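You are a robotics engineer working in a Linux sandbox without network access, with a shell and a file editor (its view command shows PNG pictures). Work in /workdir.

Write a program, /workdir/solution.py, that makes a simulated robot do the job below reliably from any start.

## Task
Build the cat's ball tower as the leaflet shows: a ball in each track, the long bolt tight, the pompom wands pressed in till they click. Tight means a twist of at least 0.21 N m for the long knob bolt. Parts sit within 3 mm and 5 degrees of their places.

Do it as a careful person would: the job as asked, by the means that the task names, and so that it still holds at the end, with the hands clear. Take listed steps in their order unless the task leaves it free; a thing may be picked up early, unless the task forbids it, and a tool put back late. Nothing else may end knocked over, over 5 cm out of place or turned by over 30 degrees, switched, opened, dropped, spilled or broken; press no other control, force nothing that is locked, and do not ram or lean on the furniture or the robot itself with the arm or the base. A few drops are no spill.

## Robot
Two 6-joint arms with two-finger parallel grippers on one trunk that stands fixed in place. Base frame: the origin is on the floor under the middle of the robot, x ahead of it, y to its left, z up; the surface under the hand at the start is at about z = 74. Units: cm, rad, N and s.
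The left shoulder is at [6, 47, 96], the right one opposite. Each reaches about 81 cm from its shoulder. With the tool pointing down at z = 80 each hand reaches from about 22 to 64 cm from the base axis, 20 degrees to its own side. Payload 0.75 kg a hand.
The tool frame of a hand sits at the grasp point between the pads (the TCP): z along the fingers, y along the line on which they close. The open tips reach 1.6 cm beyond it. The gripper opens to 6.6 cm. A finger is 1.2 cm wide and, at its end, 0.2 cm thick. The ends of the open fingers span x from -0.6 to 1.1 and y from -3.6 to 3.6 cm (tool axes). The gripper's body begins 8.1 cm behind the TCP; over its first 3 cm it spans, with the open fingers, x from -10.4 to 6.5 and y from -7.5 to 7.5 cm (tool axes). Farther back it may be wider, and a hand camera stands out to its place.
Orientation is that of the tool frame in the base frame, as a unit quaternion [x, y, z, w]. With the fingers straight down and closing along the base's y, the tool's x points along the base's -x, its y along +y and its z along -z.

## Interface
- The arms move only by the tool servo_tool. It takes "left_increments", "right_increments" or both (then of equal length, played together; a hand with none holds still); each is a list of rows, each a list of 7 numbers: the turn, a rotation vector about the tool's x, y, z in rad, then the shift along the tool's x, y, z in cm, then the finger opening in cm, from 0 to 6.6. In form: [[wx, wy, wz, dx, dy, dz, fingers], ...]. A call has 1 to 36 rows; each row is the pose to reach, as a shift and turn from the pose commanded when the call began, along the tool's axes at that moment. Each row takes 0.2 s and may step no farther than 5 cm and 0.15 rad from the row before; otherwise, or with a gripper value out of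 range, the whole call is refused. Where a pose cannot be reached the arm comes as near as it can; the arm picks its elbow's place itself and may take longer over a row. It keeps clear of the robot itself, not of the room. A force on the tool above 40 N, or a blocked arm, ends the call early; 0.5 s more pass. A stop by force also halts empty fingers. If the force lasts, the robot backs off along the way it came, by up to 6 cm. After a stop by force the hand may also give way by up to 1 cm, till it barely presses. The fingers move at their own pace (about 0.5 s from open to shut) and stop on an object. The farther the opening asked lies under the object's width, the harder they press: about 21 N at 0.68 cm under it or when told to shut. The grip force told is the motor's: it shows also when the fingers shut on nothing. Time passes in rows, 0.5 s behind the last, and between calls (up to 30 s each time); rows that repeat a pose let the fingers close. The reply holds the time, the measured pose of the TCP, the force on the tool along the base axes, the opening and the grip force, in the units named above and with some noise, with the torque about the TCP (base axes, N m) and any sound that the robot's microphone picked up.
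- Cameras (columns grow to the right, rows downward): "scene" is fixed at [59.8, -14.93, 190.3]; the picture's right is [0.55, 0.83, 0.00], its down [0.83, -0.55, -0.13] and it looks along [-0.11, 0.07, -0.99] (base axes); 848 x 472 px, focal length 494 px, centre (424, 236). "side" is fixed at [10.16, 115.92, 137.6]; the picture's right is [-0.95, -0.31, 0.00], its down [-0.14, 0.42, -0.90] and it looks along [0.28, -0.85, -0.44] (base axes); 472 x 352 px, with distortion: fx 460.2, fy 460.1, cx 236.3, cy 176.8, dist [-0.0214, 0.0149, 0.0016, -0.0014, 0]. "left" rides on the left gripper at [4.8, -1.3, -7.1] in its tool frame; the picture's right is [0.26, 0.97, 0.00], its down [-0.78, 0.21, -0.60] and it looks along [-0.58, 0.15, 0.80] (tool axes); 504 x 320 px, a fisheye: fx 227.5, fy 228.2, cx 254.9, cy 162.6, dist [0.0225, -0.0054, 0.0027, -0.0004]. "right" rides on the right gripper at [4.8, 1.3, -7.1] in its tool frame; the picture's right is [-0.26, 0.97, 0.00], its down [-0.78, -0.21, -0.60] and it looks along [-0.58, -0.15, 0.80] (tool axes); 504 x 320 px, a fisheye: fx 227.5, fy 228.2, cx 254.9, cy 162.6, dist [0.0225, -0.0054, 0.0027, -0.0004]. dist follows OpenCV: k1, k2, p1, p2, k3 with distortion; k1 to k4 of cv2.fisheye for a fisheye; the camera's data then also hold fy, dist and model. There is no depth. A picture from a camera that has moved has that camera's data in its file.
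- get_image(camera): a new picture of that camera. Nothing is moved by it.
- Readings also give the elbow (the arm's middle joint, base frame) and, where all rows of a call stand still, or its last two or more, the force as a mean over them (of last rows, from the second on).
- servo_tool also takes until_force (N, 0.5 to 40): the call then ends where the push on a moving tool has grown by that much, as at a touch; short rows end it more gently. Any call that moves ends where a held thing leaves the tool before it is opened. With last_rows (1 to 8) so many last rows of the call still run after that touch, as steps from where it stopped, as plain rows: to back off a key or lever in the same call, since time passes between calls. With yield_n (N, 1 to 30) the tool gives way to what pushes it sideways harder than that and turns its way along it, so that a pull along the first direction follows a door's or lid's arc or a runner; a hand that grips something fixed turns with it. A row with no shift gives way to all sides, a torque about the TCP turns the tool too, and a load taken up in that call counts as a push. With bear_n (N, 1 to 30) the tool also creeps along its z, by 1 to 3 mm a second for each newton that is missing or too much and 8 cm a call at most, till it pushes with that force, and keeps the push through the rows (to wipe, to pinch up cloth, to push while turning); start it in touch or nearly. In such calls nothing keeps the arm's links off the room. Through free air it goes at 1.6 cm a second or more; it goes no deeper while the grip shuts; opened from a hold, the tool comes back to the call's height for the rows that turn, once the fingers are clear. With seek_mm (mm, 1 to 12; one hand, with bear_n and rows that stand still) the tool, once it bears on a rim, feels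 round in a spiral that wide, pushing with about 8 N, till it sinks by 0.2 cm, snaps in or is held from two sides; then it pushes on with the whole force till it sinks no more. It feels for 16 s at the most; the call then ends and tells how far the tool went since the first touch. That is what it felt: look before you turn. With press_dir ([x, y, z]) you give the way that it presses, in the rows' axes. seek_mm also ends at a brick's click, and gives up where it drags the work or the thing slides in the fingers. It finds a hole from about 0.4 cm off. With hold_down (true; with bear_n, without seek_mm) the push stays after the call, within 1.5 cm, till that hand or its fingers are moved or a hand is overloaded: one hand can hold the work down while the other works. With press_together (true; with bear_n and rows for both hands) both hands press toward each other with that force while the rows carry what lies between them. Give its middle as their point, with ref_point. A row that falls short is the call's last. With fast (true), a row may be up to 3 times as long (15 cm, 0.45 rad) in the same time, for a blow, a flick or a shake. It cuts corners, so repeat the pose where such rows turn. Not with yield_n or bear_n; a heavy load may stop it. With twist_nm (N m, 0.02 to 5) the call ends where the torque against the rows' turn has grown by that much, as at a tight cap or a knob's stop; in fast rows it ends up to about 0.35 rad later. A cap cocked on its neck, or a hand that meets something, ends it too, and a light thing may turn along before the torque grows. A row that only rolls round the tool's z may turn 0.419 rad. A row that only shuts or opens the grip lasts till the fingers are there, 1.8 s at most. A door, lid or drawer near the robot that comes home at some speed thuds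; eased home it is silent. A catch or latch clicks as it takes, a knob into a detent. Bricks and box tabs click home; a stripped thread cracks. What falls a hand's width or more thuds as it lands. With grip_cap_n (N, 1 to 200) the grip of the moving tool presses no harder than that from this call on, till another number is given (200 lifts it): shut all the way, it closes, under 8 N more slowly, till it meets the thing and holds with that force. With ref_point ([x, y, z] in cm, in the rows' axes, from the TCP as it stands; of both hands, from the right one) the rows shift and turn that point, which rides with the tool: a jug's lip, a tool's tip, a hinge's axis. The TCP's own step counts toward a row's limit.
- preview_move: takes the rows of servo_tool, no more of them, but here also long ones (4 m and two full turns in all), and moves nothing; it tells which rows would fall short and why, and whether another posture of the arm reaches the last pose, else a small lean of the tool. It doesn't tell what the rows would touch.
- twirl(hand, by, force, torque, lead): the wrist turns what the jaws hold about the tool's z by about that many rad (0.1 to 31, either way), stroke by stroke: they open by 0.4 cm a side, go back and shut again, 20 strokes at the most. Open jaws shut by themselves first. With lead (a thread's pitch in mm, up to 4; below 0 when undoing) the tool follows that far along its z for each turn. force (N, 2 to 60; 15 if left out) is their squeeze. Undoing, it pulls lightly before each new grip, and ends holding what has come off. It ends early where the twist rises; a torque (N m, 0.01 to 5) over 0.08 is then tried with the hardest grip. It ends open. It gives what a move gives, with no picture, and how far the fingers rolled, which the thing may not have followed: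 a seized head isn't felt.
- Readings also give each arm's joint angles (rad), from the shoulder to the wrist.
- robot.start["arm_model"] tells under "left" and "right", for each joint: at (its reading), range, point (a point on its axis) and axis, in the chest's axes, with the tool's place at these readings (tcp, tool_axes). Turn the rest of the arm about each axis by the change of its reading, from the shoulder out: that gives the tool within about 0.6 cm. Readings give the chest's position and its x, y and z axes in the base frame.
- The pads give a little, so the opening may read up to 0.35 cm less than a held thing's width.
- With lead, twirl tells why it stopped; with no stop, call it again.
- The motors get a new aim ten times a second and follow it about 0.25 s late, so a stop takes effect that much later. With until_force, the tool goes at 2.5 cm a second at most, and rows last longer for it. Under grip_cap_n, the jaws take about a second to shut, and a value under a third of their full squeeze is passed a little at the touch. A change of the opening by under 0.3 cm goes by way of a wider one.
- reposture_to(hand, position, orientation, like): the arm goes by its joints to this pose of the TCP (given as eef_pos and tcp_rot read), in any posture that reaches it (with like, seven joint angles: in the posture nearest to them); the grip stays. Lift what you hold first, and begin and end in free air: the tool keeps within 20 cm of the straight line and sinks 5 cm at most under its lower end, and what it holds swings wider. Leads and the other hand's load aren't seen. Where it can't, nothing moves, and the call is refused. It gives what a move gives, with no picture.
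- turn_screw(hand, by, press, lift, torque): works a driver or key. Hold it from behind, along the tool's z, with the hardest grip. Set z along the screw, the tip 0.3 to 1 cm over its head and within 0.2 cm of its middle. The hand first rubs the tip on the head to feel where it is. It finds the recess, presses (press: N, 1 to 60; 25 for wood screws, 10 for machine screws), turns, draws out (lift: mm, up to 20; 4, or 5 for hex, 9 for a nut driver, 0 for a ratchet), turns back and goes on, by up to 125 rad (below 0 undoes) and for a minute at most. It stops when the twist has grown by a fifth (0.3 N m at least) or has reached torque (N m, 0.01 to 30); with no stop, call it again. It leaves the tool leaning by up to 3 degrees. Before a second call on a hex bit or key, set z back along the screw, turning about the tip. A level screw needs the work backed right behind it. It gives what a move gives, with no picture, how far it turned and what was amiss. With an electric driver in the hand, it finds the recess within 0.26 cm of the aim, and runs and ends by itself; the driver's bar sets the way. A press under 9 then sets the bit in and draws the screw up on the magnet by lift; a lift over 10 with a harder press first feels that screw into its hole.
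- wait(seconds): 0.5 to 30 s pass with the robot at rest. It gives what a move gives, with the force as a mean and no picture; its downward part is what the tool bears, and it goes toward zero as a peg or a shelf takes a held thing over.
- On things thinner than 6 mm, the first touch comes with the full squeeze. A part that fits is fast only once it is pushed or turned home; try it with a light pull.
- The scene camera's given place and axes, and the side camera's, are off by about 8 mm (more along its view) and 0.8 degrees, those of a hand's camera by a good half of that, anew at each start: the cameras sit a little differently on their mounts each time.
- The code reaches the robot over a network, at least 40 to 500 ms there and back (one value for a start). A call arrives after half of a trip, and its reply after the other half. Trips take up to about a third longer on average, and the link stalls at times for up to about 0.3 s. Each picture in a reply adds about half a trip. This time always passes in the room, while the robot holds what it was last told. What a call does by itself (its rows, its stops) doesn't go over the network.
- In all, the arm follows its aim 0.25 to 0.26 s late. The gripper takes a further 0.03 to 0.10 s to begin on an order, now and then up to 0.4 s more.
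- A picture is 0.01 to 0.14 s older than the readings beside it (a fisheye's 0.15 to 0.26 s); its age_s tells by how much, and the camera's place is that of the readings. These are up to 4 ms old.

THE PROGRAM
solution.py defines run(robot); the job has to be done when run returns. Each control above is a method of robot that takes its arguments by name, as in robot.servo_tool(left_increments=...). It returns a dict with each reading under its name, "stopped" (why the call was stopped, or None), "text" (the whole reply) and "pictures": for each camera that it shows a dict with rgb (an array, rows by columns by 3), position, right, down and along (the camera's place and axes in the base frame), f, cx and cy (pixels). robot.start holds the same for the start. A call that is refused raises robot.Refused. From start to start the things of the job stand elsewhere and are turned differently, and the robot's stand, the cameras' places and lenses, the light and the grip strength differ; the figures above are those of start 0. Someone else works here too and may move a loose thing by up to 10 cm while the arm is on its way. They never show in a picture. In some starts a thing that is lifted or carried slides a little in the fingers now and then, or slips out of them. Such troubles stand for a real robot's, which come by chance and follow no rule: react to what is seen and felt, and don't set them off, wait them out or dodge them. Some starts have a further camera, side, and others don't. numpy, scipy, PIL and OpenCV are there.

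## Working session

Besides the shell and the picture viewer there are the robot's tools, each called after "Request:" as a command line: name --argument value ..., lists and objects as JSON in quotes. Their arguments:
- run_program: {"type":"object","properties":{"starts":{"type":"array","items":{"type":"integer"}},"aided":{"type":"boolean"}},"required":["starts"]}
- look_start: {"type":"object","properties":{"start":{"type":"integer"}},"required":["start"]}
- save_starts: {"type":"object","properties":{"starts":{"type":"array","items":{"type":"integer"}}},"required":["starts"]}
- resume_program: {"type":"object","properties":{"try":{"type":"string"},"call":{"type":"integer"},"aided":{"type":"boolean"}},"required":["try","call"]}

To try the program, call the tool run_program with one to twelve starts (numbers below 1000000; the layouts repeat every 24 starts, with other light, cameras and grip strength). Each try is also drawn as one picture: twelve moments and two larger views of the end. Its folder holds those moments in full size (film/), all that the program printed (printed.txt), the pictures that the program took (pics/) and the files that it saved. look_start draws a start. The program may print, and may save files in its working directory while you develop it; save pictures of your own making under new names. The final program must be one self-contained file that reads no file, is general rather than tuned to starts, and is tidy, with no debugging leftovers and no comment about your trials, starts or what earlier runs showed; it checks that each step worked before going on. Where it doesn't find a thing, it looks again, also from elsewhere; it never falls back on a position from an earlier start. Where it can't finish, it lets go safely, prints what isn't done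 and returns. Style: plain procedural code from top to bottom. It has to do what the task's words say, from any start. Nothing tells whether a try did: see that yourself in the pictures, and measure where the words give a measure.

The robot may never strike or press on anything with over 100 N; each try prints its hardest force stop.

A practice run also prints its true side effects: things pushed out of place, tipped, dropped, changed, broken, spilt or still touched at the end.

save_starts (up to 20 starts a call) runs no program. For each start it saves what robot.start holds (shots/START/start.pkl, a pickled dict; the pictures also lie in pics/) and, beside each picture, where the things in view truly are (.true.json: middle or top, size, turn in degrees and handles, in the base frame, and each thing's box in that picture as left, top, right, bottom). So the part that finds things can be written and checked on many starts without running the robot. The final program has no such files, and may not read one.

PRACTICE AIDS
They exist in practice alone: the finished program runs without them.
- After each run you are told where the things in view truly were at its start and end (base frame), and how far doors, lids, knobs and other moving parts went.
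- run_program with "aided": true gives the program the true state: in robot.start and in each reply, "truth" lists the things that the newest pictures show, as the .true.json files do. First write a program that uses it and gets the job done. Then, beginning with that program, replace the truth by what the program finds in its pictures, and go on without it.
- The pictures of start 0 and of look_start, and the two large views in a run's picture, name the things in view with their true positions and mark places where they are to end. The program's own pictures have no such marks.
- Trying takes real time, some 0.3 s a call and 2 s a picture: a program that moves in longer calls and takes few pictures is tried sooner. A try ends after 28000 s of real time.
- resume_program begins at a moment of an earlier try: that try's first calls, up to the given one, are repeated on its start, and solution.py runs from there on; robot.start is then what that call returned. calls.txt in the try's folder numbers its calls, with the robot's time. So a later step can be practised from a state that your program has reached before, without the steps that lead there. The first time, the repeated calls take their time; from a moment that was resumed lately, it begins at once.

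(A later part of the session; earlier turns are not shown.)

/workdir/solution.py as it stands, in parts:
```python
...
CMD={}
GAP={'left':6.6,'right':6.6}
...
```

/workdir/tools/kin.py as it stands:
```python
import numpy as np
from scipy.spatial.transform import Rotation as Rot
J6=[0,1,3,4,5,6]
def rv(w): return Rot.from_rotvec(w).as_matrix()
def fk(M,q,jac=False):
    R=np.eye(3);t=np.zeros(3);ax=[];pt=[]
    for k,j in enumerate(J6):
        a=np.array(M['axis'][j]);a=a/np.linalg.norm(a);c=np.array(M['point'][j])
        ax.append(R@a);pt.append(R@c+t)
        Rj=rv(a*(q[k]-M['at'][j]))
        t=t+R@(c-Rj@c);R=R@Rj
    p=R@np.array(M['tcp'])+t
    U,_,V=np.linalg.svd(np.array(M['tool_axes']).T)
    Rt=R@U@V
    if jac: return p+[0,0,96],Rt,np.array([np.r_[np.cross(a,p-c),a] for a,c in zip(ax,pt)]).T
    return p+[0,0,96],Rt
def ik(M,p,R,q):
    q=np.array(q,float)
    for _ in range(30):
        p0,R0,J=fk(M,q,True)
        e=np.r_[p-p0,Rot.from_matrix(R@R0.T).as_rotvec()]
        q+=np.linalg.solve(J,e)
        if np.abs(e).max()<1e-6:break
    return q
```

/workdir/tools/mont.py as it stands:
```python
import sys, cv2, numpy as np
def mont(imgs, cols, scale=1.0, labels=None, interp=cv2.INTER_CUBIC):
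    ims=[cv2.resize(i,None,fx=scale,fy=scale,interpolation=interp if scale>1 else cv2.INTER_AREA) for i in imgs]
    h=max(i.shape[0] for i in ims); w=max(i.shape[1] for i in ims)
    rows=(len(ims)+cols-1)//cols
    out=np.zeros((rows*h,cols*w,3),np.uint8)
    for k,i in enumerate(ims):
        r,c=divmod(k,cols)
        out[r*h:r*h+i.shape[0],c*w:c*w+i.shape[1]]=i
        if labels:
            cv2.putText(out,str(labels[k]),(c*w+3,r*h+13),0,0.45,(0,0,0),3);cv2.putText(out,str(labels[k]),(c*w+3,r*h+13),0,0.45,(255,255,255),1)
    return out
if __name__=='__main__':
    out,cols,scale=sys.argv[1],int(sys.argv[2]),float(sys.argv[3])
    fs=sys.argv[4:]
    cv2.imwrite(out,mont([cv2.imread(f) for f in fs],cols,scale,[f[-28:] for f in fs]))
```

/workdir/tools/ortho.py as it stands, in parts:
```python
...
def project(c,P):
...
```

View /workdir/v/a.png

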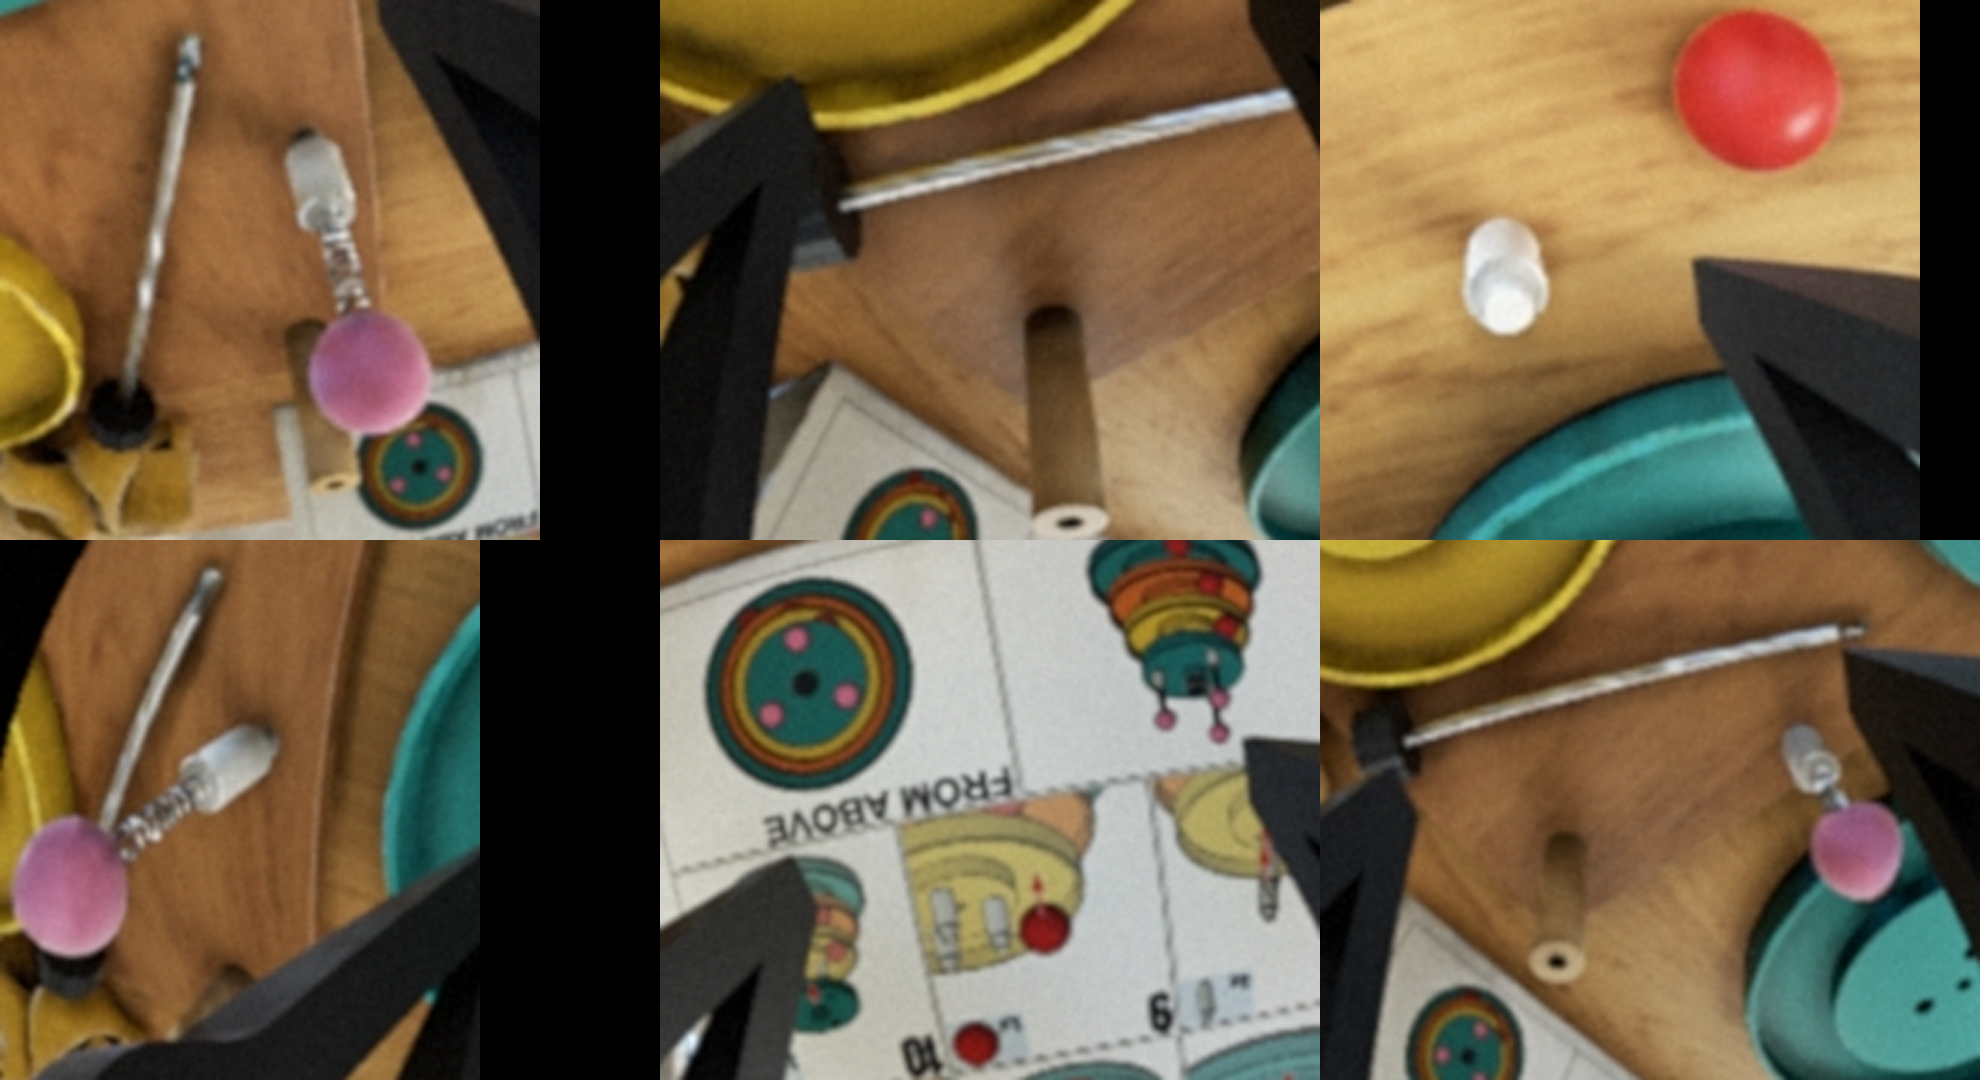

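```bash
cd /workdir; cat > tools/g1.py <<'E'
import sys; sys.path.insert(0,'/workdir/tools')
import pickle,cv2,numpy as np
from ortho import project
from mont import mont
from kin import *
from scipy.optimize import least_squares
from scipy import ndimage as ndi
np.set_printoptions(precision=2,suppress=True,linewidth=200)
L=pickle.load(open('runs/003_start0/log.pkl','rb'))
pics=[(a,r['pictures'][a]) for n,a,r,c in L if n=='pic']
def mask(rgb,k):
    h=cv2.cvtColor(rgb,cv2.COLOR_RGB2HSV).astype(int);H,S,V=h[...,0],h[...,1],h[...,2]
    return H,S,V
def holes(rgb,seeds):
    g=rgb.max(2).astype(float);out=[]
    for x,y in seeds:
        w=g[y-16:y+17,x-16:x+17];hi=np.median(w);lo=w[14:19,14:19].min()
        lab,_=ndi.label(w<(hi+lo)/2);m=lab==lab[16,16]
        cy,cx=ndi.center_of_mass(m);out.append([x-16+cx,y-16+cy,m.sum()])
    return np.array(out)
def cam(c,x):
    d=dict(c);R=rv(x[3:6])
    d['position']=c['position']+x[:3]
    for k in('right','down','along'):d[k]=R@c[k]
    return d
def circ(C,r,z,a): return np.stack([C[0]+r*np.cos(a),C[1]+r*np.sin(a),z+0*a],-1)
jobs=[(0,(52.5,-6),74,2.8,11.8,7.2,0,[(262,134),(254,152),(283,133),(249,119)]),
(1,(52.5,-6),74,2.8,11.8,7.2,0,[(268,164),(256,185),(297,162),(251,143)]),
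(2,(52.5,-6),74,2.8,11.8,7.2,0,[(254,118),(238,146),(297,114),(228,89)]),
(11,(58.8,-41.2),74.9,2,8.6,3.9,1,[(261,188),(269,214),(291,166),(224,180)]),
(14,(56.5,27.8),74.9,2,10,5.2,0,[(255,150),(255,167),(273,140),(235,142)]),
(15,(56.5,27.8),74.9,2,10,5.2,0,[(249,186),(251,208),(277,172),(220,173)])]
ims=[]
for i,C,z0,h,R,rh,yaw,seeds in jobs:
    hand,c=pics[i];rgb=c['rgb'];Hs=holes(rgb,seeds)
    a3=np.radians(yaw+np.array([0,120,240.]))
    def hp(rr): return np.vstack([[*C,z0+h],circ(C,rr,z0+h,a3)])
    x=least_squares(lambda x:np.r_[(project(cam(c,x),hp(x[6]))-Hs[:,:2]).ravel(),x[:3]/.5,x[3:6]/.05],np.r_[np.zeros(6),2.4]).x
    x=np.r_[x,rh]
    f=cv2.GaussianBlur(rgb.astype(np.float32),(0,0),0.7)
    a=np.linspace(0,2*np.pi,120,endpoint=False)
    for rng in(14,8,4,3,3):
        obs=[]
        for which in(0,1):
            cc=cam(c,x);r=R if which==0 else x[7]
            P=circ(C,r,z0+h,a)
            front=((cc['position'][:2]-P[:,:2])*np.c_[np.cos(a),np.sin(a)]).sum(1)>0
            if which==0: P[front,2]=z0
            u=project(cc,P);t=project(cc,P+0.01*np.c_[-np.sin(a),np.cos(a),0*a])-u;n=np.c_[-t[:,1],t[:,0]];n/=np.linalg.norm(n,axis=1)[:,None]
            s=np.arange(-rng,rng+.1,.25);g=(u[:,None]+n[:,None]*s[None,:,None]).astype(np.float32)
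            v=cv2.remap(f,g[...,0],g[...,1],cv2.INTER_LINEAR)
            ok=(v.max(2)-v.min(2)).min(1)>12
            if which==0:
                v=(v[...,1]-v[...,0])/(v.sum(2)+20) if R>11 else (v[...,1]-v[...,2] if R<9 else v[...,0]-v[...,2])
            else: v=v.sum(2)
            d=-np.gradient(v,axis=1);k=d.argmax(1)
            obs.append((a[ok],P[ok,2],(u+n*s[k][:,None])[ok],n[ok]))
        def res(x):
            cc=cam(c,x);o=[2*(project(cc,hp(x[6]))-Hs[:,:2]).ravel()]
            for (aa,zz,uu,nn),r in zip(obs,(R,x[7])):
                o.append(((project(cc,circ(C,r,zz,aa))-uu)*nn).sum(1))
            return np.concatenate(o)
        x=least_squares(res,x,loss='cauchy',f_scale=rng/6).x
    cc=cam(c,x)
    rad=[]
    for P,hh in zip(hp(x[6]),Hs):
        u=project(cc,circ(P,.5,z0+h,a)).astype(np.float32);rad.append(.5*np.sqrt(hh[2]/cv2.contourArea(u)))
    print(i,hand,'dpos',x[:3],'drot',np.degrees(x[3:6]),'ring,hub',x[6:],'res',np.median(np.abs(res(x))).round(2),res(x)[:8]/2,'rad',np.array(rad))
    im=cv2.resize(rgb[...,::-1],None,fx=1.3,fy=1.3)
    for r,z in((R,z0),(R,z0+h),(x[7],z0+h)):
        for u in project(cc,circ(C,r,z,a)): cv2.circle(im,tuple(np.round((u+.5)*1.3-.5).astype(int)),0,(255,255,255),-1)
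    ims.append(im)
cv2.imwrite('v/a.png',mont(ims,3))
E
python3 tools/g1.py
```

```text
0 right dpos [-0.79 -0.69 -0.01] drot [ 1.12 -1.13 -0.14] ring,hub [2.43 7.27] res 0.48 [-0.31 -0.04 -0.48 -0.82 -0.02 -0.01 -0.12  0.04] rad [0.33 0.51 0.52 0.51]
1 right dpos [0.72 0.1  0.9 ] drot [-0.3   1.31  0.28] ring,hub [2.4  7.19] res 0.26 [ 0.08  0.2  -0.4  -0.01  0.02 -0.01 -0.04  0.14] rad [0.39 0.52 0.53 0.52]
2 right dpos [ 0.31 -0.39  1.07] drot [-1.02  2.31  0.63] ring,hub [2.5 7.5] res 0.37 [ 0.23  0.38 -0.35  0.23 -0.09  0.58 -0.09  0.19] rad [0.4  0.55 0.57 0.55]
11 right dpos [ 1.   -0.19  0.25] drot [0.74 1.81 1.12] ring,hub [2.38 4.  ] res 0.23 [ 0.08  0.65 -0.06  0.61 -0.05  0.98 -0.05  0.67] rad [0.36 0.49 0.51 0.52]
14 left dpos [0.5  0.65 0.42] drot [-1.03  3.17  2.37] ring,hub [2.42 5.4 ] res 0.24 [-0.05  0.    0.02  0.38 -0.04 -0.    0.07 -0.01] rad [0.33 0.48 0.5  0.51]
15 left dpos [0.48 0.91 0.43] drot [-1.14  2.67  2.5 ] ring,hub [2.4 5.4] res 0.26 [-0.2   0.57 -0.08  0.38 -0.07  0.67 -0.07  0.54] rad [0.37 0.5  0.5  0.49]
```

View /workdir/v/a.png

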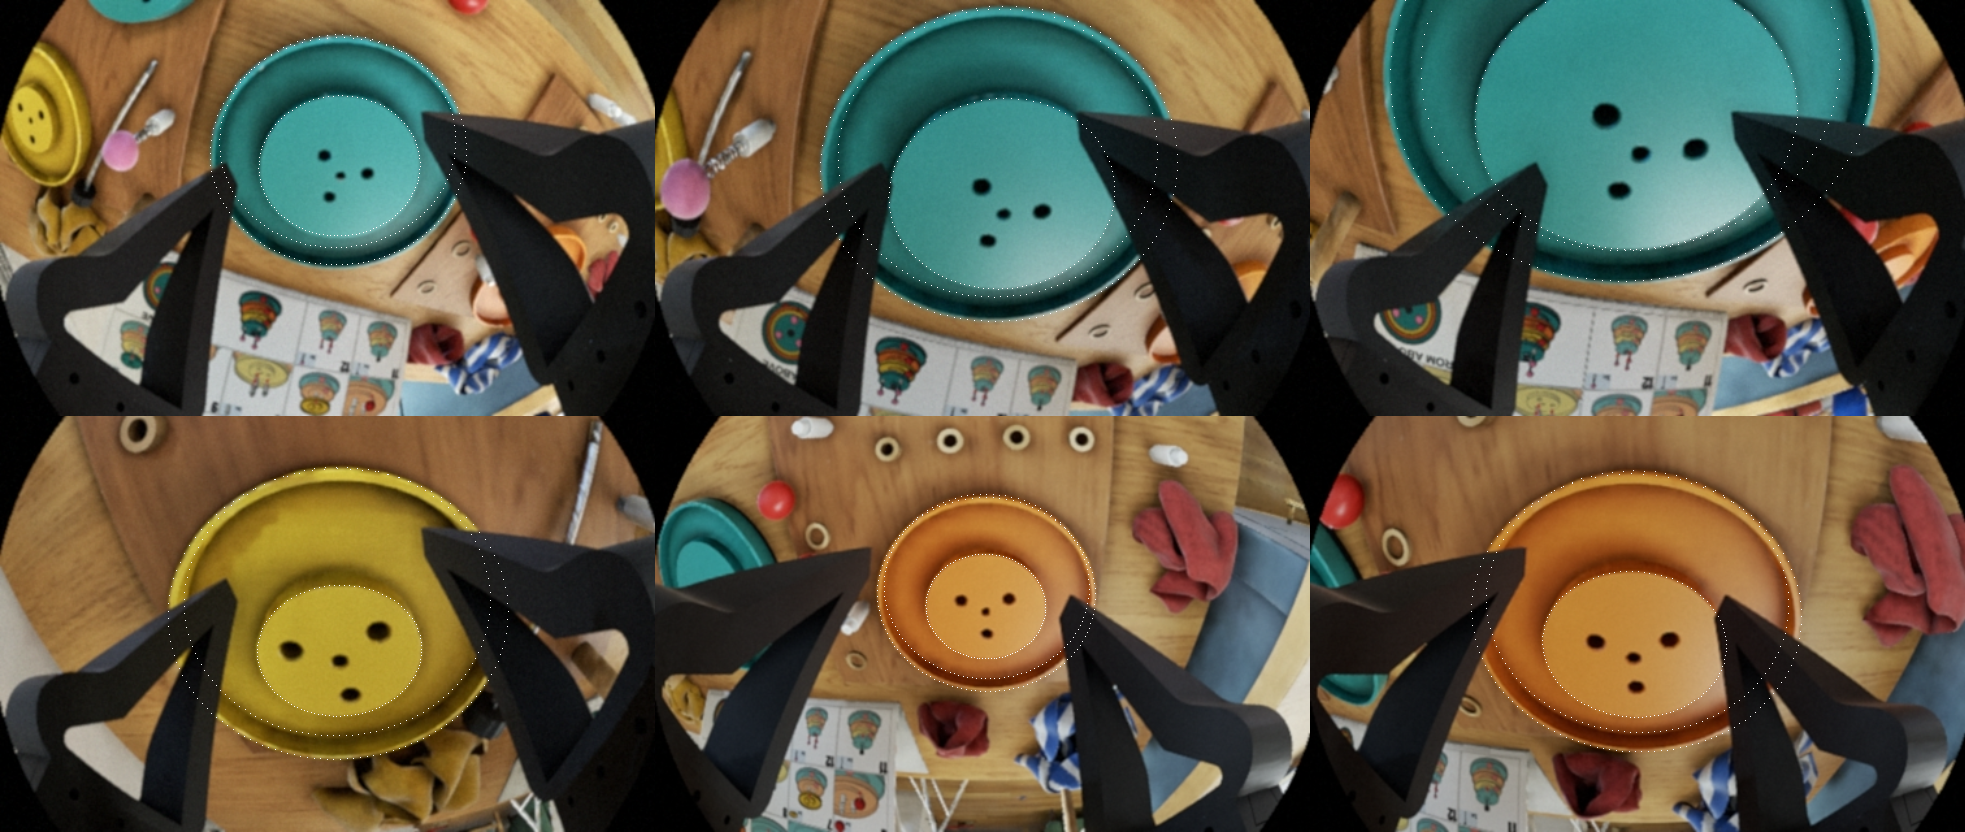

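```bash
cd /workdir; cat > src/x1.py <<'E'
import numpy as np, pickle, time
from scipy.spatial.transform import Rotation as Rot
np.set_printoptions(precision=2,suppress=True,linewidth=200)
LOG=[];CMD={};GAP={'left':6.6,'right':6.6};NOW={}
SG={'left':np.array([-1,1,1,-1,1,-1.]),'right':np.ones(6)}
SH={'left':np.array([6,47,96.]),'right':np.array([6,-47,96.])}
L1,L2,L3,E0=30.594,30.0,19.98,1.375
def rx(a): c,s=np.cos(a),np.sin(a); return np.array([[1,0,0],[0,c,-s],[0,s,c]])
def ry(a): c,s=np.cos(a),np.sin(a); return np.array([[c,0,s],[0,1,0],[-s,0,c]])
def rz(a): c,s=np.cos(a),np.sin(a); return np.array([[c,-s,0],[s,c,0],[0,0,1]])
def fk(h,q):
    A=rz(q[0]);B=A@ry(q[1]+q[2]-np.pi/2);R=B@rx(q[3])@ry(q[4])@rx(q[5])@ry(np.pi/2)
    return SH[h]+L1*(A@ry(q[1]-E0))[:,0]+L2*B[:,0]+L3*R[:,2],R
def ik(h,p,R):
    w=p-L3*R[:,2]-SH[h];d=np.linalg.norm(w);q0=np.arctan2(w[1],w[0]);e=np.arcsin(w[2]/d)
    if d>60.3: return None
    a=np.arccos((L1**2+d*d-L2**2)/(2*L1*d));b=np.arccos((L2**2+d*d-L1**2)/(2*L2*d))
    q1=E0-e-a;q2=np.pi/2-q1-e+b
    W=(rz(q0)@ry(b-e)).T@R@ry(-np.pi/2)
    return np.array([q0,q1,q2,np.arctan2(W[1,0],-W[2,0]),np.arccos(W[0,0]),np.arctan2(W[0,1],W[0,2])])
def ori(head,tilt=0.0): return rz(np.radians(head))@ry(-np.radians(tilt))@np.diag([-1.,1,-1])
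def keep(name,args,r):
    if 'left_eef_pos' in r:
        for h in GAP: NOW[h]=(np.array(r[h+'_eef_pos']),Rot.from_quat(r[h+'_tcp_rot']).as_matrix())
    LOG.append((name,args,dict(r),dict(CMD)))
    return r
def send(robot,poses,**kw):
    a={}
    for h,P in poses.items():
        p0,R0=CMD[h]
        a[h+'_increments']=[[*map(float,Rot.from_matrix(R0.T@R).as_rotvec()),*map(float,R0.T@(p-p0)),GAP[h]] for p,R in P]
    r=robot.servo_tool(**a,**kw)
    for h in poses: CMD[h]=poses[h][-1]
    return keep('servo',(list(poses),kw),r)
def movej(robot,Q,hold=1,**kw):
    q0={h:ik(h,*CMD[h]) for h in Q}
    n=int(max(np.ceil(max(np.abs(Q[h]-q0[h]).max()/0.08,np.linalg.norm(fk(h,Q[h])[0]-CMD[h][0])/3,Rot.from_matrix(fk(h,Q[h])[1].T@CMD[h][1]).magnitude()/.1)) for h in Q))
    return send(robot,{h:[fk(h,q0[h]+(Q[h]-q0[h])*min(1,k/n)) for k in range(1,n+1+hold)] for h in Q},**kw)
def short(r): return {k:v for k,v in r.items() if not k.startswith(('left','chest','text','truth','pictures','right_elbow','right_joint','right joints'))}
def run(robot):
    keep('start',None,robot.start);CMD.update(NOW)
    print('T0',time.time())
    T={t['name']:np.array(t['centre']) for t in robot.start['truth']}
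    try:
        for h in GAP: print(ik(h,*NOW[h])*SG[h]*1000,robot.start[h+'_joint angles'])
        Q={'left':ik('left',np.array([35,35,92.]),ori(-20,0)),'right':ik('right',np.array([52,-10,92.]),ori(40,25))}
        movej(robot,Q)
        for d in list(range(8,49,8))+list(range(40,-41,-8))+list(range(-32,33,8)):
            send(robot,{h:[fk(h,Q[h]+d/1000)] for h in Q})
            print(d,*[np.round((ik(h,*NOW[h])-Q[h])*1000) for h in Q])
        rng=np.random.default_rng(1)
        for i in range(14):
            Q={}
            for h in GAP:
                while 1:
                    C=T['wide ball track'] if h=='left' else T[['ball tower base','narrow ball track'][i//9]]
                    az=np.degrees(np.arctan2(*(C-SH[h])[1::-1]))
                    R=ori(az+rng.uniform(-60,60),rng.uniform(-15,30))
                    al=R@np.array([-.35,0,.93]);dist=rng.uniform(14,28)
                    p=C-al*dist-R@np.array([4.8,0,-7.1])
                    q=ik(h,p,R)
                    if q is not None and q[2]>.5 and .3<q[4]<2.1 and p[2]>(90 if h=='right' else 85): break
                Q[h]=q
            movej(robot,Q,hold=2)
            for h in GAP: keep('pic',h,robot.get_image(camera=h))
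        h='right';B=T['ball tower base'];GAP[h]=0
        p=B+[-3.5,-3.5,8];R=ori(40,20)
        movej(robot,{h:ik(h,p+[0,0,10],R)});movej(robot,{h:ik(h,p,R)})
        r=send(robot,{h:[(p-[0,0,.4*k],R) for k in range(1,25)]},until_force=5);print(short(r),CMD[h][0])
        CMD[h]=NOW[h];p,R=CMD[h]
        for dz in (0,-1,-2,-3,-2,-1,0,1,2,3,4,5):
            r=send(robot,{h:[(p+[0,0,dz],R)]*2});print(dz,NOW[h][0]-p,r['right_contact_force'],np.round((ik(h,*CMD[h])-ik(h,*NOW[h]))*1000),r['stopped'])
        r=send(robot,{h:[CMD[h]]*20},bear_n=8);print(short(r))
        CMD[h]=NOW[h];p,R=CMD[h]
        for dz in (0,3,6,9):
            r=send(robot,{h:[(p+[0,0,dz],R)]*2});print(dz,NOW[h][0]-p,r['right_contact_force'],np.round((ik(h,*CMD[h])-ik(h,*NOW[h]))*1000),r['stopped'],r['time_s'])
        p=NOW[h][0]+[0,0,3]
        r=keep('rep',None,robot.reposture_to(hand=h,position=p.tolist(),orientation=Rot.from_matrix(R).as_quat().tolist()));print(short(r),p)
        CMD[h]=(p,R)
        for dz in (0,3,6):
            r=send(robot,{h:[(p+[0,0,dz],R)]*2});print(dz,NOW[h][0]-p,r['right_contact_force'],np.round((ik(h,*CMD[h])-ik(h,*NOW[h]))*1000),r['stopped'])
    finally:
        pickle.dump(LOG,open('log.pkl','wb'));print('T1',time.time())
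E
cp src/x1.py solution.py
```

```text
(no output)
```

Request:
run_program --starts '[0,6,10]' --aided true

```text
start 0: the program ran to its end; ended at 126 s after 93 calls; force stops 0; side effects: none; picture: runs/004_start0/film.png
truly, at the start (base frame, cm): ball tower base middle [52.5, -6.0, 75.4], turned -90.0 degrees; wide ball track middle [56.5, 27.8, 75.9], turned -90.0 degrees; narrow ball track middle [58.8, -41.2, 75.9], turned -89.0 degrees; tower roof middle [38.9, -29.2, 76.7], turned -2.0 degrees; tower post middle [42.4, 43.0, 76.4], turned 97.0 degrees; tower post middle [32.3, 15.6, 76.4], turned -65.0 degrees; tower post middle [31.3, 20.0, 76.4], turned -11.0 degrees; tower post middle [38.5, 31.9, 77.3], turned 90.0 degrees; tower post middle [36.1, -10.0, 76.4], turned -161.0 degrees; tower post middle [37.4, 43.6, 76.4], turned -148.0 degrees; tower post middle [30.8, 32.0, 76.4], turned 21.0 degrees; tower post middle [39.0, 15.4, 77.3], turned -95.0 degrees; tower post middle [56.2, 15.5, 77.3], turned 101.0 degrees; cat ball middle [44.1, 9.7, 76.7], turned -35.0 degrees; cat ball middle [33.5, -3.8, 75.8], turned 175.0 degrees; cat ball middle [51.5, 11.4, 76.7], turned -94.0 degrees
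truly, at the end (base frame, cm): ball tower base middle [52.3, -6.2, 75.4], turned -90.0 degrees; wide ball track middle [56.5, 27.8, 75.9], turned -90.0 degrees; narrow ball track middle [58.8, -41.2, 75.9], turned -89.0 degrees; tower roof middle [38.9, -29.2, 76.7], turned -2.0 degrees; tower post middle [42.4, 43.0, 76.4], turned 97.0 degrees; tower post middle [32.3, 15.6, 76.4], turned -65.0 degrees; tower post middle [31.3, 20.0, 76.4], turned -11.0 degrees; tower post middle [38.5, 31.9, 77.3], turned 90.0 degrees; tower post middle [36.1, -10.0, 76.4], turned -161.0 degrees; tower post middle [37.4, 43.6, 76.4], turned -148.0 degrees; tower post middle [30.8, 32.0, 76.4], turned 21.0 degrees; tower post middle [39.0, 15.4, 77.3], turned -95.0 degrees; tower post middle [56.2, 15.5, 77.3], turned 101.0 degrees; cat ball middle [44.1, 9.7, 76.7], turned -35.0 degrees; cat ball middle [33.5, -3.8, 75.8], turned 175.0 degrees; cat ball middle [51.5, 11.4, 76.7], turned -94.0 degrees
he row's line, as far along as the tool got", 'time_s': 101.7, 'right_eef_pos': [49.27, -9.27, 78.8], 'right_tcp_rot': [-0.334, 0.925, 0.064, 0.169], 'right_contact_force': [0.2, 0.3, 1.4], 'right_wrist_torque': [0.16, -0.12, -0.01], 'right_finger_gap': 0.0, 'right_grasp_force': 16.4, 'stopped in row 16 (right hand)': "the force on the tool changed by as much as was asked; the commanded pose now lies on the row's line, as far along as the tool got"} [49.  -9.5 73.8]
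0 [0. 0. 0.] [1.1, 1.0, -0.2] [0. 0. 0. 0. 0. 0.] None
-1 [0.14 0.12 0.  ] [-1.0, -1.9, 4.8] [-0. 19. -2.  1. -4. -0.] None
-2 [0.33 0.28 0.  ] [-8.1, -7.1, 15.0] [ -0.  37.  -2.   2. -10.  -0.] None
-3 [0.56 0.51 0.  ] [-13.0, -11.5, 21.7] [ -1.  54.  -1.   1. -12.  -0.] None
-2 [0.56 0.51 0.01] [-6.4, -4.5, 12.4] [-1. 33.  1.  5.  6. -4.] None
-1 [0.47 0.43 0.01] [1.3, 0.7, 4.7] [-1. 13.  5.  2. 12. -2.] None
0 [0.22 0.17 0.01] [3.2, 2.1, 0.5] [ 0. -4.  4. -1. 10.  1.] None
1 [-0.09 -0.1   0.01] [7.0, 6.4, -5.1] [ -0. -20.   3.   3.   5.  -1.] None
2 [-0.38 -0.34  0.26] [3.3, 2.5, -6.3] [ -0. -30.  -1.   2.   0.  -1.] None
3 [-0.45 -0.42  1.19] [0.3, 0.1, -6.3] [ -0. -28.  -6.   4.   1.  -3.] None
4 [-0.48 -0.44  2.05] [-0.6, -0.9, -6.2] [ -0. -30.  -8.   2.   3.  -2.] None
5 [-0.46 -0.41  3.07] [-0.7, -0.8, -6.1] [ -0. -29.  -8.   2.   2.  -2.] None
{'stopped': None, 'time_s': 118.1, 'right_eef_pos': [51.07, -7.73, 78.43], 'right_tcp_rot': [-0.334, 0.924, 0.064, 0.173], 'right_contact_force': [-7.9, -7.5, 5.2], 'right_mean force': [-8.17, -7.32, 1.84], 'right_wrist_torque': [-0.14, 0.26, -0.02], 'right_finger_gap': 0.0, 'right_grasp_force': 15.8}
0 [ 0.01  0.01 -0.01] [-10.3, -8.5, 6.1] [-0. -1.  1.  0. -0. -0.] None 119.0
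3 [-0.39 -0.41  0.34] [0.1, 0.4, -5.3] [  1. -46.   0.   1.   8.  -0.] None 120.0
6 [-0.45 -0.47  3.11] [0.3, -0.5, -5.8] [  1. -45.  -7.   0.   9.  -0.] None 121.0
9 [-0.32 -0.37  6.12] [0.0, -1.1, -5.6] [  1. -46.  -6.   1.   8.  -2.] None 122.0
{'stopped': None, 'time_s': 122.8, 'right_eef_pos': [50.35, -8.38, 84.53], 'right_tcp_rot': [-0.335, 0.929, 0.055, 0.147], 'right_contact_force': [12.8, 11.2, -2.1], 'right_wrist_torque': [-0.19, 0.13, 0.03], 'right_finger_gap': 0.0, 'right_grasp_force': 16.7} [50.75 -8.1  87.55]
0 [-0.42 -0.3  -3.01] [12.9, 10.7, -1.9] [ -0. -54.   6.  -2.  -8.  -1.] None
3 [-0.55 -0.45 -0.46] [-1.0, 0.6, -5.4] [  0. -50. -15.  -3.   2.  -1.] None
6 [-0.4  -0.35  2.48] [1.6, -0.5, -5.7] [  1. -50. -16.  -3.   4.  -1.] None
T1 1797980002.7855346

start 6: the program ran to its end; ended at 142 s after 93 calls; force stops 1, the hardest at 40 N; side effects: none; picture: runs/004_start6/film.png
truly, at the start (base frame, cm): ball tower base middle [52.1, -20.5, 75.4], turned -94.0 degrees; wide ball track middle [56.5, 12.8, 75.9], turned -90.0 degrees; narrow ball track middle [58.0, -56.3, 75.9], turned -90.0 degrees; tower roof middle [41.5, -43.8, 76.7], turned -90.0 degrees; tower post middle [41.7, 27.1, 74.8], turned 173.0 degrees; tower post middle [36.6, -4.1, 77.3], turned 132.0 degrees; tower post middle [30.7, 8.6, 74.8], turned 102.0 degrees; tower post middle [33.0, -18.3, 76.4], turned 79.0 degrees; tower post middle [40.6, 30.3, 76.4], turned -154.0 degrees; tower post middle [38.9, 9.4, 77.3], turned 59.0 degrees; tower post middle [33.3, 31.4, 76.4], turned 74.0 degrees; tower post middle [30.5, 23.2, 76.4], turned 133.0 degrees; tower post middle [53.6, -3.6, 77.3], turned -2.0 degrees; cat ball middle [61.1, -2.3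, 76.7], turned 127.0 degrees; cat ball middle [35.7, -12.0, 75.8], turned -4.0 degrees; cat ball middle [43.5, -2.3, 76.7], turned -45.0 degrees
truly, at the end (base frame, cm): ball tower base middle [54.9, -21.7, 75.4], turned -94.0 degrees; wide ball track middle [56.5, 12.8, 75.9], turned -90.0 degrees; narrow ball track middle [58.0, -56.3, 75.9], turned -90.0 degrees; tower roof middle [41.5, -43.8, 76.7], turned -90.0 degrees; tower post middle [41.7, 27.1, 74.8], turned 173.0 degrees; tower post middle [36.6, -4.1, 77.3], turned 132.0 degrees; tower post middle [30.7, 8.6, 74.8], turned 102.0 degrees; tower post middle [33.0, -18.3, 76.4], turned 79.0 degrees; tower post middle [40.6, 30.3, 76.4], turned -154.0 degrees; tower post middle [38.9, 9.4, 77.3], turned 59.0 degrees; tower post middle [33.3, 31.4, 76.4], turned 74.0 degrees; tower post middle [30.5, 23.2, 76.4], turned 133.0 degrees; tower post middle [53.6, -3.6, 77.3], turned -2.0 degrees; cat ball middle [61.1, -2.3, 76.7], turned 127.0 degrees; cat ball middle [35.7, -12.0, 75.8], turned -4.0 degrees; cat ball middle [43.5, -2.3, 76.7], turned -45.0 degrees
ed in row 16 (right hand)': "the force on the tool changed by as much as was asked; the commanded pose now lies on the row's line, as far along as the tool got"} [ 48.6 -24.   73.8]
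0 [-0.01  0.    0.  ] [1.0, 0.2, 0.6] [-0.  0. -0. -0.  0. -0.] None
-1 [ 0.17  0.11 -0.01] [-6.9, -3.4, 10.3] [ -1.  21.   3.  10. -15. -10.] None
-2 [ 0.46  0.22 -0.01] [-13.9, -6.9, 23.7] [  1.  42.   3.   7. -20.  -9.] None
-3 [ 0.7   0.52 -0.01] [-14.6, -5.4, 17.6] [ -1.  63.   2.  -0. -22.   6.] stopped in row 2 (right hand): the force on the tool passed its limit at 40 N (the readings are from after the stop); the commanded pose is now the measured one
-2 [0.37 0.24 0.06] [7.7, 4.6, -6.1] [  2.  44.   1. -10. -23.   9.] None
-1 [0.33 0.22 1.04] [9.6, 4.3, -6.3] [  2.  44.   1. -10. -22.   9.] None
0 [0.18 0.14 1.88] [4.5, 2.7, -6.4] [  3.  42.  -1. -12. -23.  15.] None
1 [0.1  0.06 2.84] [4.5, 2.5, -5.7] [  4.  43.  -5. -14. -21.  17.] None
2 [ 0.   -0.03  3.77] [2.1, 1.9, -7.2] [  4.  43.  -6.  -8. -23.   7.] None
3 [-0.12 -0.07  4.71] [-0.7, -0.2, -6.0] [  5.  42.  -7. -14. -26.  15.] None
4 [-0.08 -0.03  5.65] [-1.6, -1.1, -6.1] [  3.  38.  -1.  -8. -30.   8.] None
5 [-0.08 -0.07  6.68] [-1.0, -1.1, -6.0] [  4.  39.  -1.  -8. -27.   7.] None
{'stopped': None, 'time_s': 133.6, 'right_eef_pos': [51.24, -22.12, 80.94], 'right_tcp_rot': [-0.335, 0.921, 0.065, 0.188], 'right_contact_force': [-8.5, -4.4, 3.0], 'right_mean force': [-7.12, -4.01, 1.25], 'right_wrist_torque': [-0.13, 0.21, 0.03], 'right_finger_gap': 0.0, 'right_grasp_force': 0.0, 'stops so far': '1, the hardest at 40 N'}
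0 [ 0.03  0.02 -0.01] [-7.5, -3.9, 2.5] [-0. -1.  2.  0. -1. -0.] None 134.7
3 [-0.35 -0.14  1.21] [-0.1, -1.1, -6.0] [  0. -36.   2.  -6.   2.   9.] None 135.8
6 [-0.33 -0.12  4.26] [-1.1, -0.6, -6.9] [  0. -32.  -3.  -6.   4.  13.] None 136.9
9 [-0.23 -0.07  7.04] [-0.5, -0.1, -7.1] [  0. -36.  -5.  -6.  10.  13.] None 138.0
{'stopped': None, 'time_s': 138.9, 'right_eef_pos': [50.66, -22.46, 88.58], 'right_tcp_rot': [-0.335, 0.925, 0.062, 0.165], 'right_contact_force': [4.3, 0.3, -4.4], 'right_wrist_torque': [0.11, -0.17, -0.03], 'right_finger_gap': 0.0, 'right_grasp_force': 0.0, 'stops so far': '1, the hardest at 40 N'} [ 51.01 -22.19  90.98]
0 [-0.38 -0.28 -2.37] [3.2, 1.4, -4.7] [  2. -42.  -6.  -1.  -2.   3.] None
3 [-0.39 -0.26  0.36] [-0.6, -1.1, -5.3] [  2. -43. -13.  -2.   2.   7.] None
6 [-0.25 -0.16  3.31] [0.1, 0.4, -4.7] [  1. -44. -13.  -1.   3.   3.] None
T1 1797980024.4387739

start 10: the program ran to its end; ended at 147 s after 93 calls; force stops 1, the hardest at 40 N; side effects: none; picture: runs/004_start10/film.png
truly, at the start (base frame, cm): ball tower base middle [47.5, -26.0, 75.4], turned -90.0 degrees; wide ball track middle [51.5, 7.8, 75.9], turned -90.0 degrees; narrow ball track middle [51.9, -61.5, 75.9], turned -90.0 degrees; tower roof middle [35.5, -48.9, 76.7], turned -90.0 degrees; tower post middle [27.6, 11.8, 76.4], turned 80.0 degrees; tower post middle [32.3, 22.8, 76.4], turned -96.0 degrees; tower post middle [32.5, -21.9, 76.4], turned 162.0 degrees; tower post middle [33.9, 5.1, 77.3], turned 120.0 degrees; tower post middle [29.2, -14.9, 76.4], turned 138.0 degrees; tower post middle [28.3, 25.7, 76.4], turned -109.0 degrees; tower post middle [36.1, 22.9, 76.4], turned 40.0 degrees; tower post middle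 [36.1, -6.1, 77.3], turned -48.0 degrees; tower post middle [26.5, 3.9, 76.4], turned -153.0 degrees; cat ball middle [56.6, -6.0, 76.7], turned -134.0 degrees; cat ball middle [51.0, -7.7, 76.9], turned 90.0 degrees; cat ball middle [43.5, -7.7, 76.9], turned 90.0 degrees
truly, at the end (base frame, cm): ball tower base middle [47.5, -26.0, 75.4], turned -90.0 degrees; wide ball track middle [51.5, 7.8, 75.9], turned -90.0 degrees; narrow ball track middle [51.9, -61.5, 75.9], turned -90.0 degrees; tower roof middle [35.5, -48.9, 76.7], turned -90.0 degrees; tower post middle [27.6, 11.8, 76.4], turned 80.0 degrees; tower post middle [32.3, 22.8, 76.4], turned -96.0 degrees; tower post middle [32.5, -21.9, 76.4], turned 162.0 degrees; tower post middle [33.9, 5.1, 77.3], turned 120.0 degrees; tower post middle [29.2, -14.9, 76.4], turned 138.0 degrees; tower post middle [28.3, 25.7, 76.4], turned -109.0 degrees; tower post middle [36.1, 22.9, 76.4], turned 40.0 degrees; tower post middle [36.1, -6.1, 77.3], turned -48.0 degrees; tower post middle [26.5, 3.9, 76.4], turned -153.0 degrees; cat ball middle [56.6, -6.0, 76.7], turned -134.0 degrees; cat ball middle [51.0, -7.7, 76.9], turned 90.0 degrees; cat ball middle [43.5, -7.7, 76.9], turned 90.0 degrees
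 21.6, 'stopped in row 16 (right hand)': "the force on the tool changed by as much as was asked; the commanded pose now lies on the row's line, as far along as the tool got"} [ 44.  -29.5  73.8]
0 [-0.02  0.    0.01] [-1.2, 0.2, -0.6] [-0.  0.  1.  3. -3. -3.] None
-1 [ 0.21  0.07 -0.02] [-6.6, -3.2, 16.0] [  0.  25.   0.  17. -12. -18.] None
-2 [0.51 0.24 0.01] [-4.1, -1.1, 8.8] [  3.  49.   3.  12. -27. -15.] stopped in row 2 (right hand): the force on the tool passed its limit at 40 N (the readings are from after the stop); the commanded pose is now the measured one
-3 [ 0.72  0.31 -0.04] [-8.3, -5.8, 15.4] [  2.  75.  -0.  40. -33. -44.] None
-2 [ 0.69  0.3  -0.02] [0.8, 1.7, 0.2] [ -0.  47.   3.  17. -13. -18.] None
-1 [ 0.23  0.11 -0.01] [3.8, 1.7, -6.0] [ -0.  24.   5.  25. -19. -24.] None
0 [0.21 0.12 1.01] [7.4, 3.6, -7.8] [  0.  24.   4.  13. -18. -12.] None
1 [0.03 0.05 2.01] [3.0, 1.1, -7.1] [ -1.  26.   4.  24. -27. -24.] None
2 [-0.07 -0.03  2.96] [2.1, -0.1, -5.8] [  0.  27.  -1.  18. -23. -20.] None
3 [-0.17 -0.06  3.79] [-0.5, 0.0, -7.7] [ -0.  25.  -5.  12. -17. -13.] None
4 [-0.19 -0.04  4.74] [-0.3, 0.7, -7.3] [  0.  22.  -1.   7. -23.  -7.] None
5 [-0.28 -0.07  5.77] [0.8, 0.9, -6.7] [  0.  25.  -4.   6. -23.  -6.] None
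{'stopped': None, 'time_s': 137.9, 'right_eef_pos': [46.41, -27.77, 79.67], 'right_tcp_rot': [-0.336, 0.922, 0.063, 0.183], 'right_contact_force': [-7.2, -3.3, 3.8], 'right_mean force': [-6.3, -3.03, 2.28], 'right_wrist_torque': [-0.09, 0.21, 0.05], 'right_finger_gap': 0.0, 'right_grasp_force': 0.0, 'stops so far': '1, the hardest at 40 N'}
0 [0.04 0.03 0.  ] [-6.5, -2.7, 3.5] [-0. -1.  2.  1. -1. -1.] None 139.1
3 [-0.41 -0.08  1.3 ] [0.4, -0.5, -6.8] [ -2. -39.  -2.  -5.  13.   5.] None 140.2
6 [-0.46 -0.05  4.38] [-0.4, 0.5, -6.7] [ -3. -34.  -6.  -2.   9.   6.] None 141.4
9 [-0.45 -0.07  7.51] [1.3, -0.4, -7.4] [ -3. -27. -11.  -0.  10.   1.] None 142.6
{'stopped': None, 'time_s': 143.6, 'right_eef_pos': [45.48, -28.08, 88.16], 'right_tcp_rot': [-0.339, 0.925, 0.06, 0.161], 'right_contact_force': [1.4, 0.2, -5.9], 'right_wrist_torque': [0.08, -0.17, 0.01], 'right_finger_gap': 0.0, 'right_grasp_force': 0.0, 'stops so far': '1, the hardest at 40 N'} [ 45.96 -27.84  90.18]
0 [-0.49 -0.24 -1.98] [3.8, 1.0, -6.3] [ -1. -38. -10.   4.   3.   3.] None
3 [-0.56 -0.27  0.94] [1.1, 0.0, -7.3] [ -2. -34. -17.   7.   5.   1.] None
6 [-0.41 -0.17  4.02] [1.6, 0.8, -6.3] [ -1. -34. -14.   4.   1.   3.] None
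T1 1797980023.4064577
```

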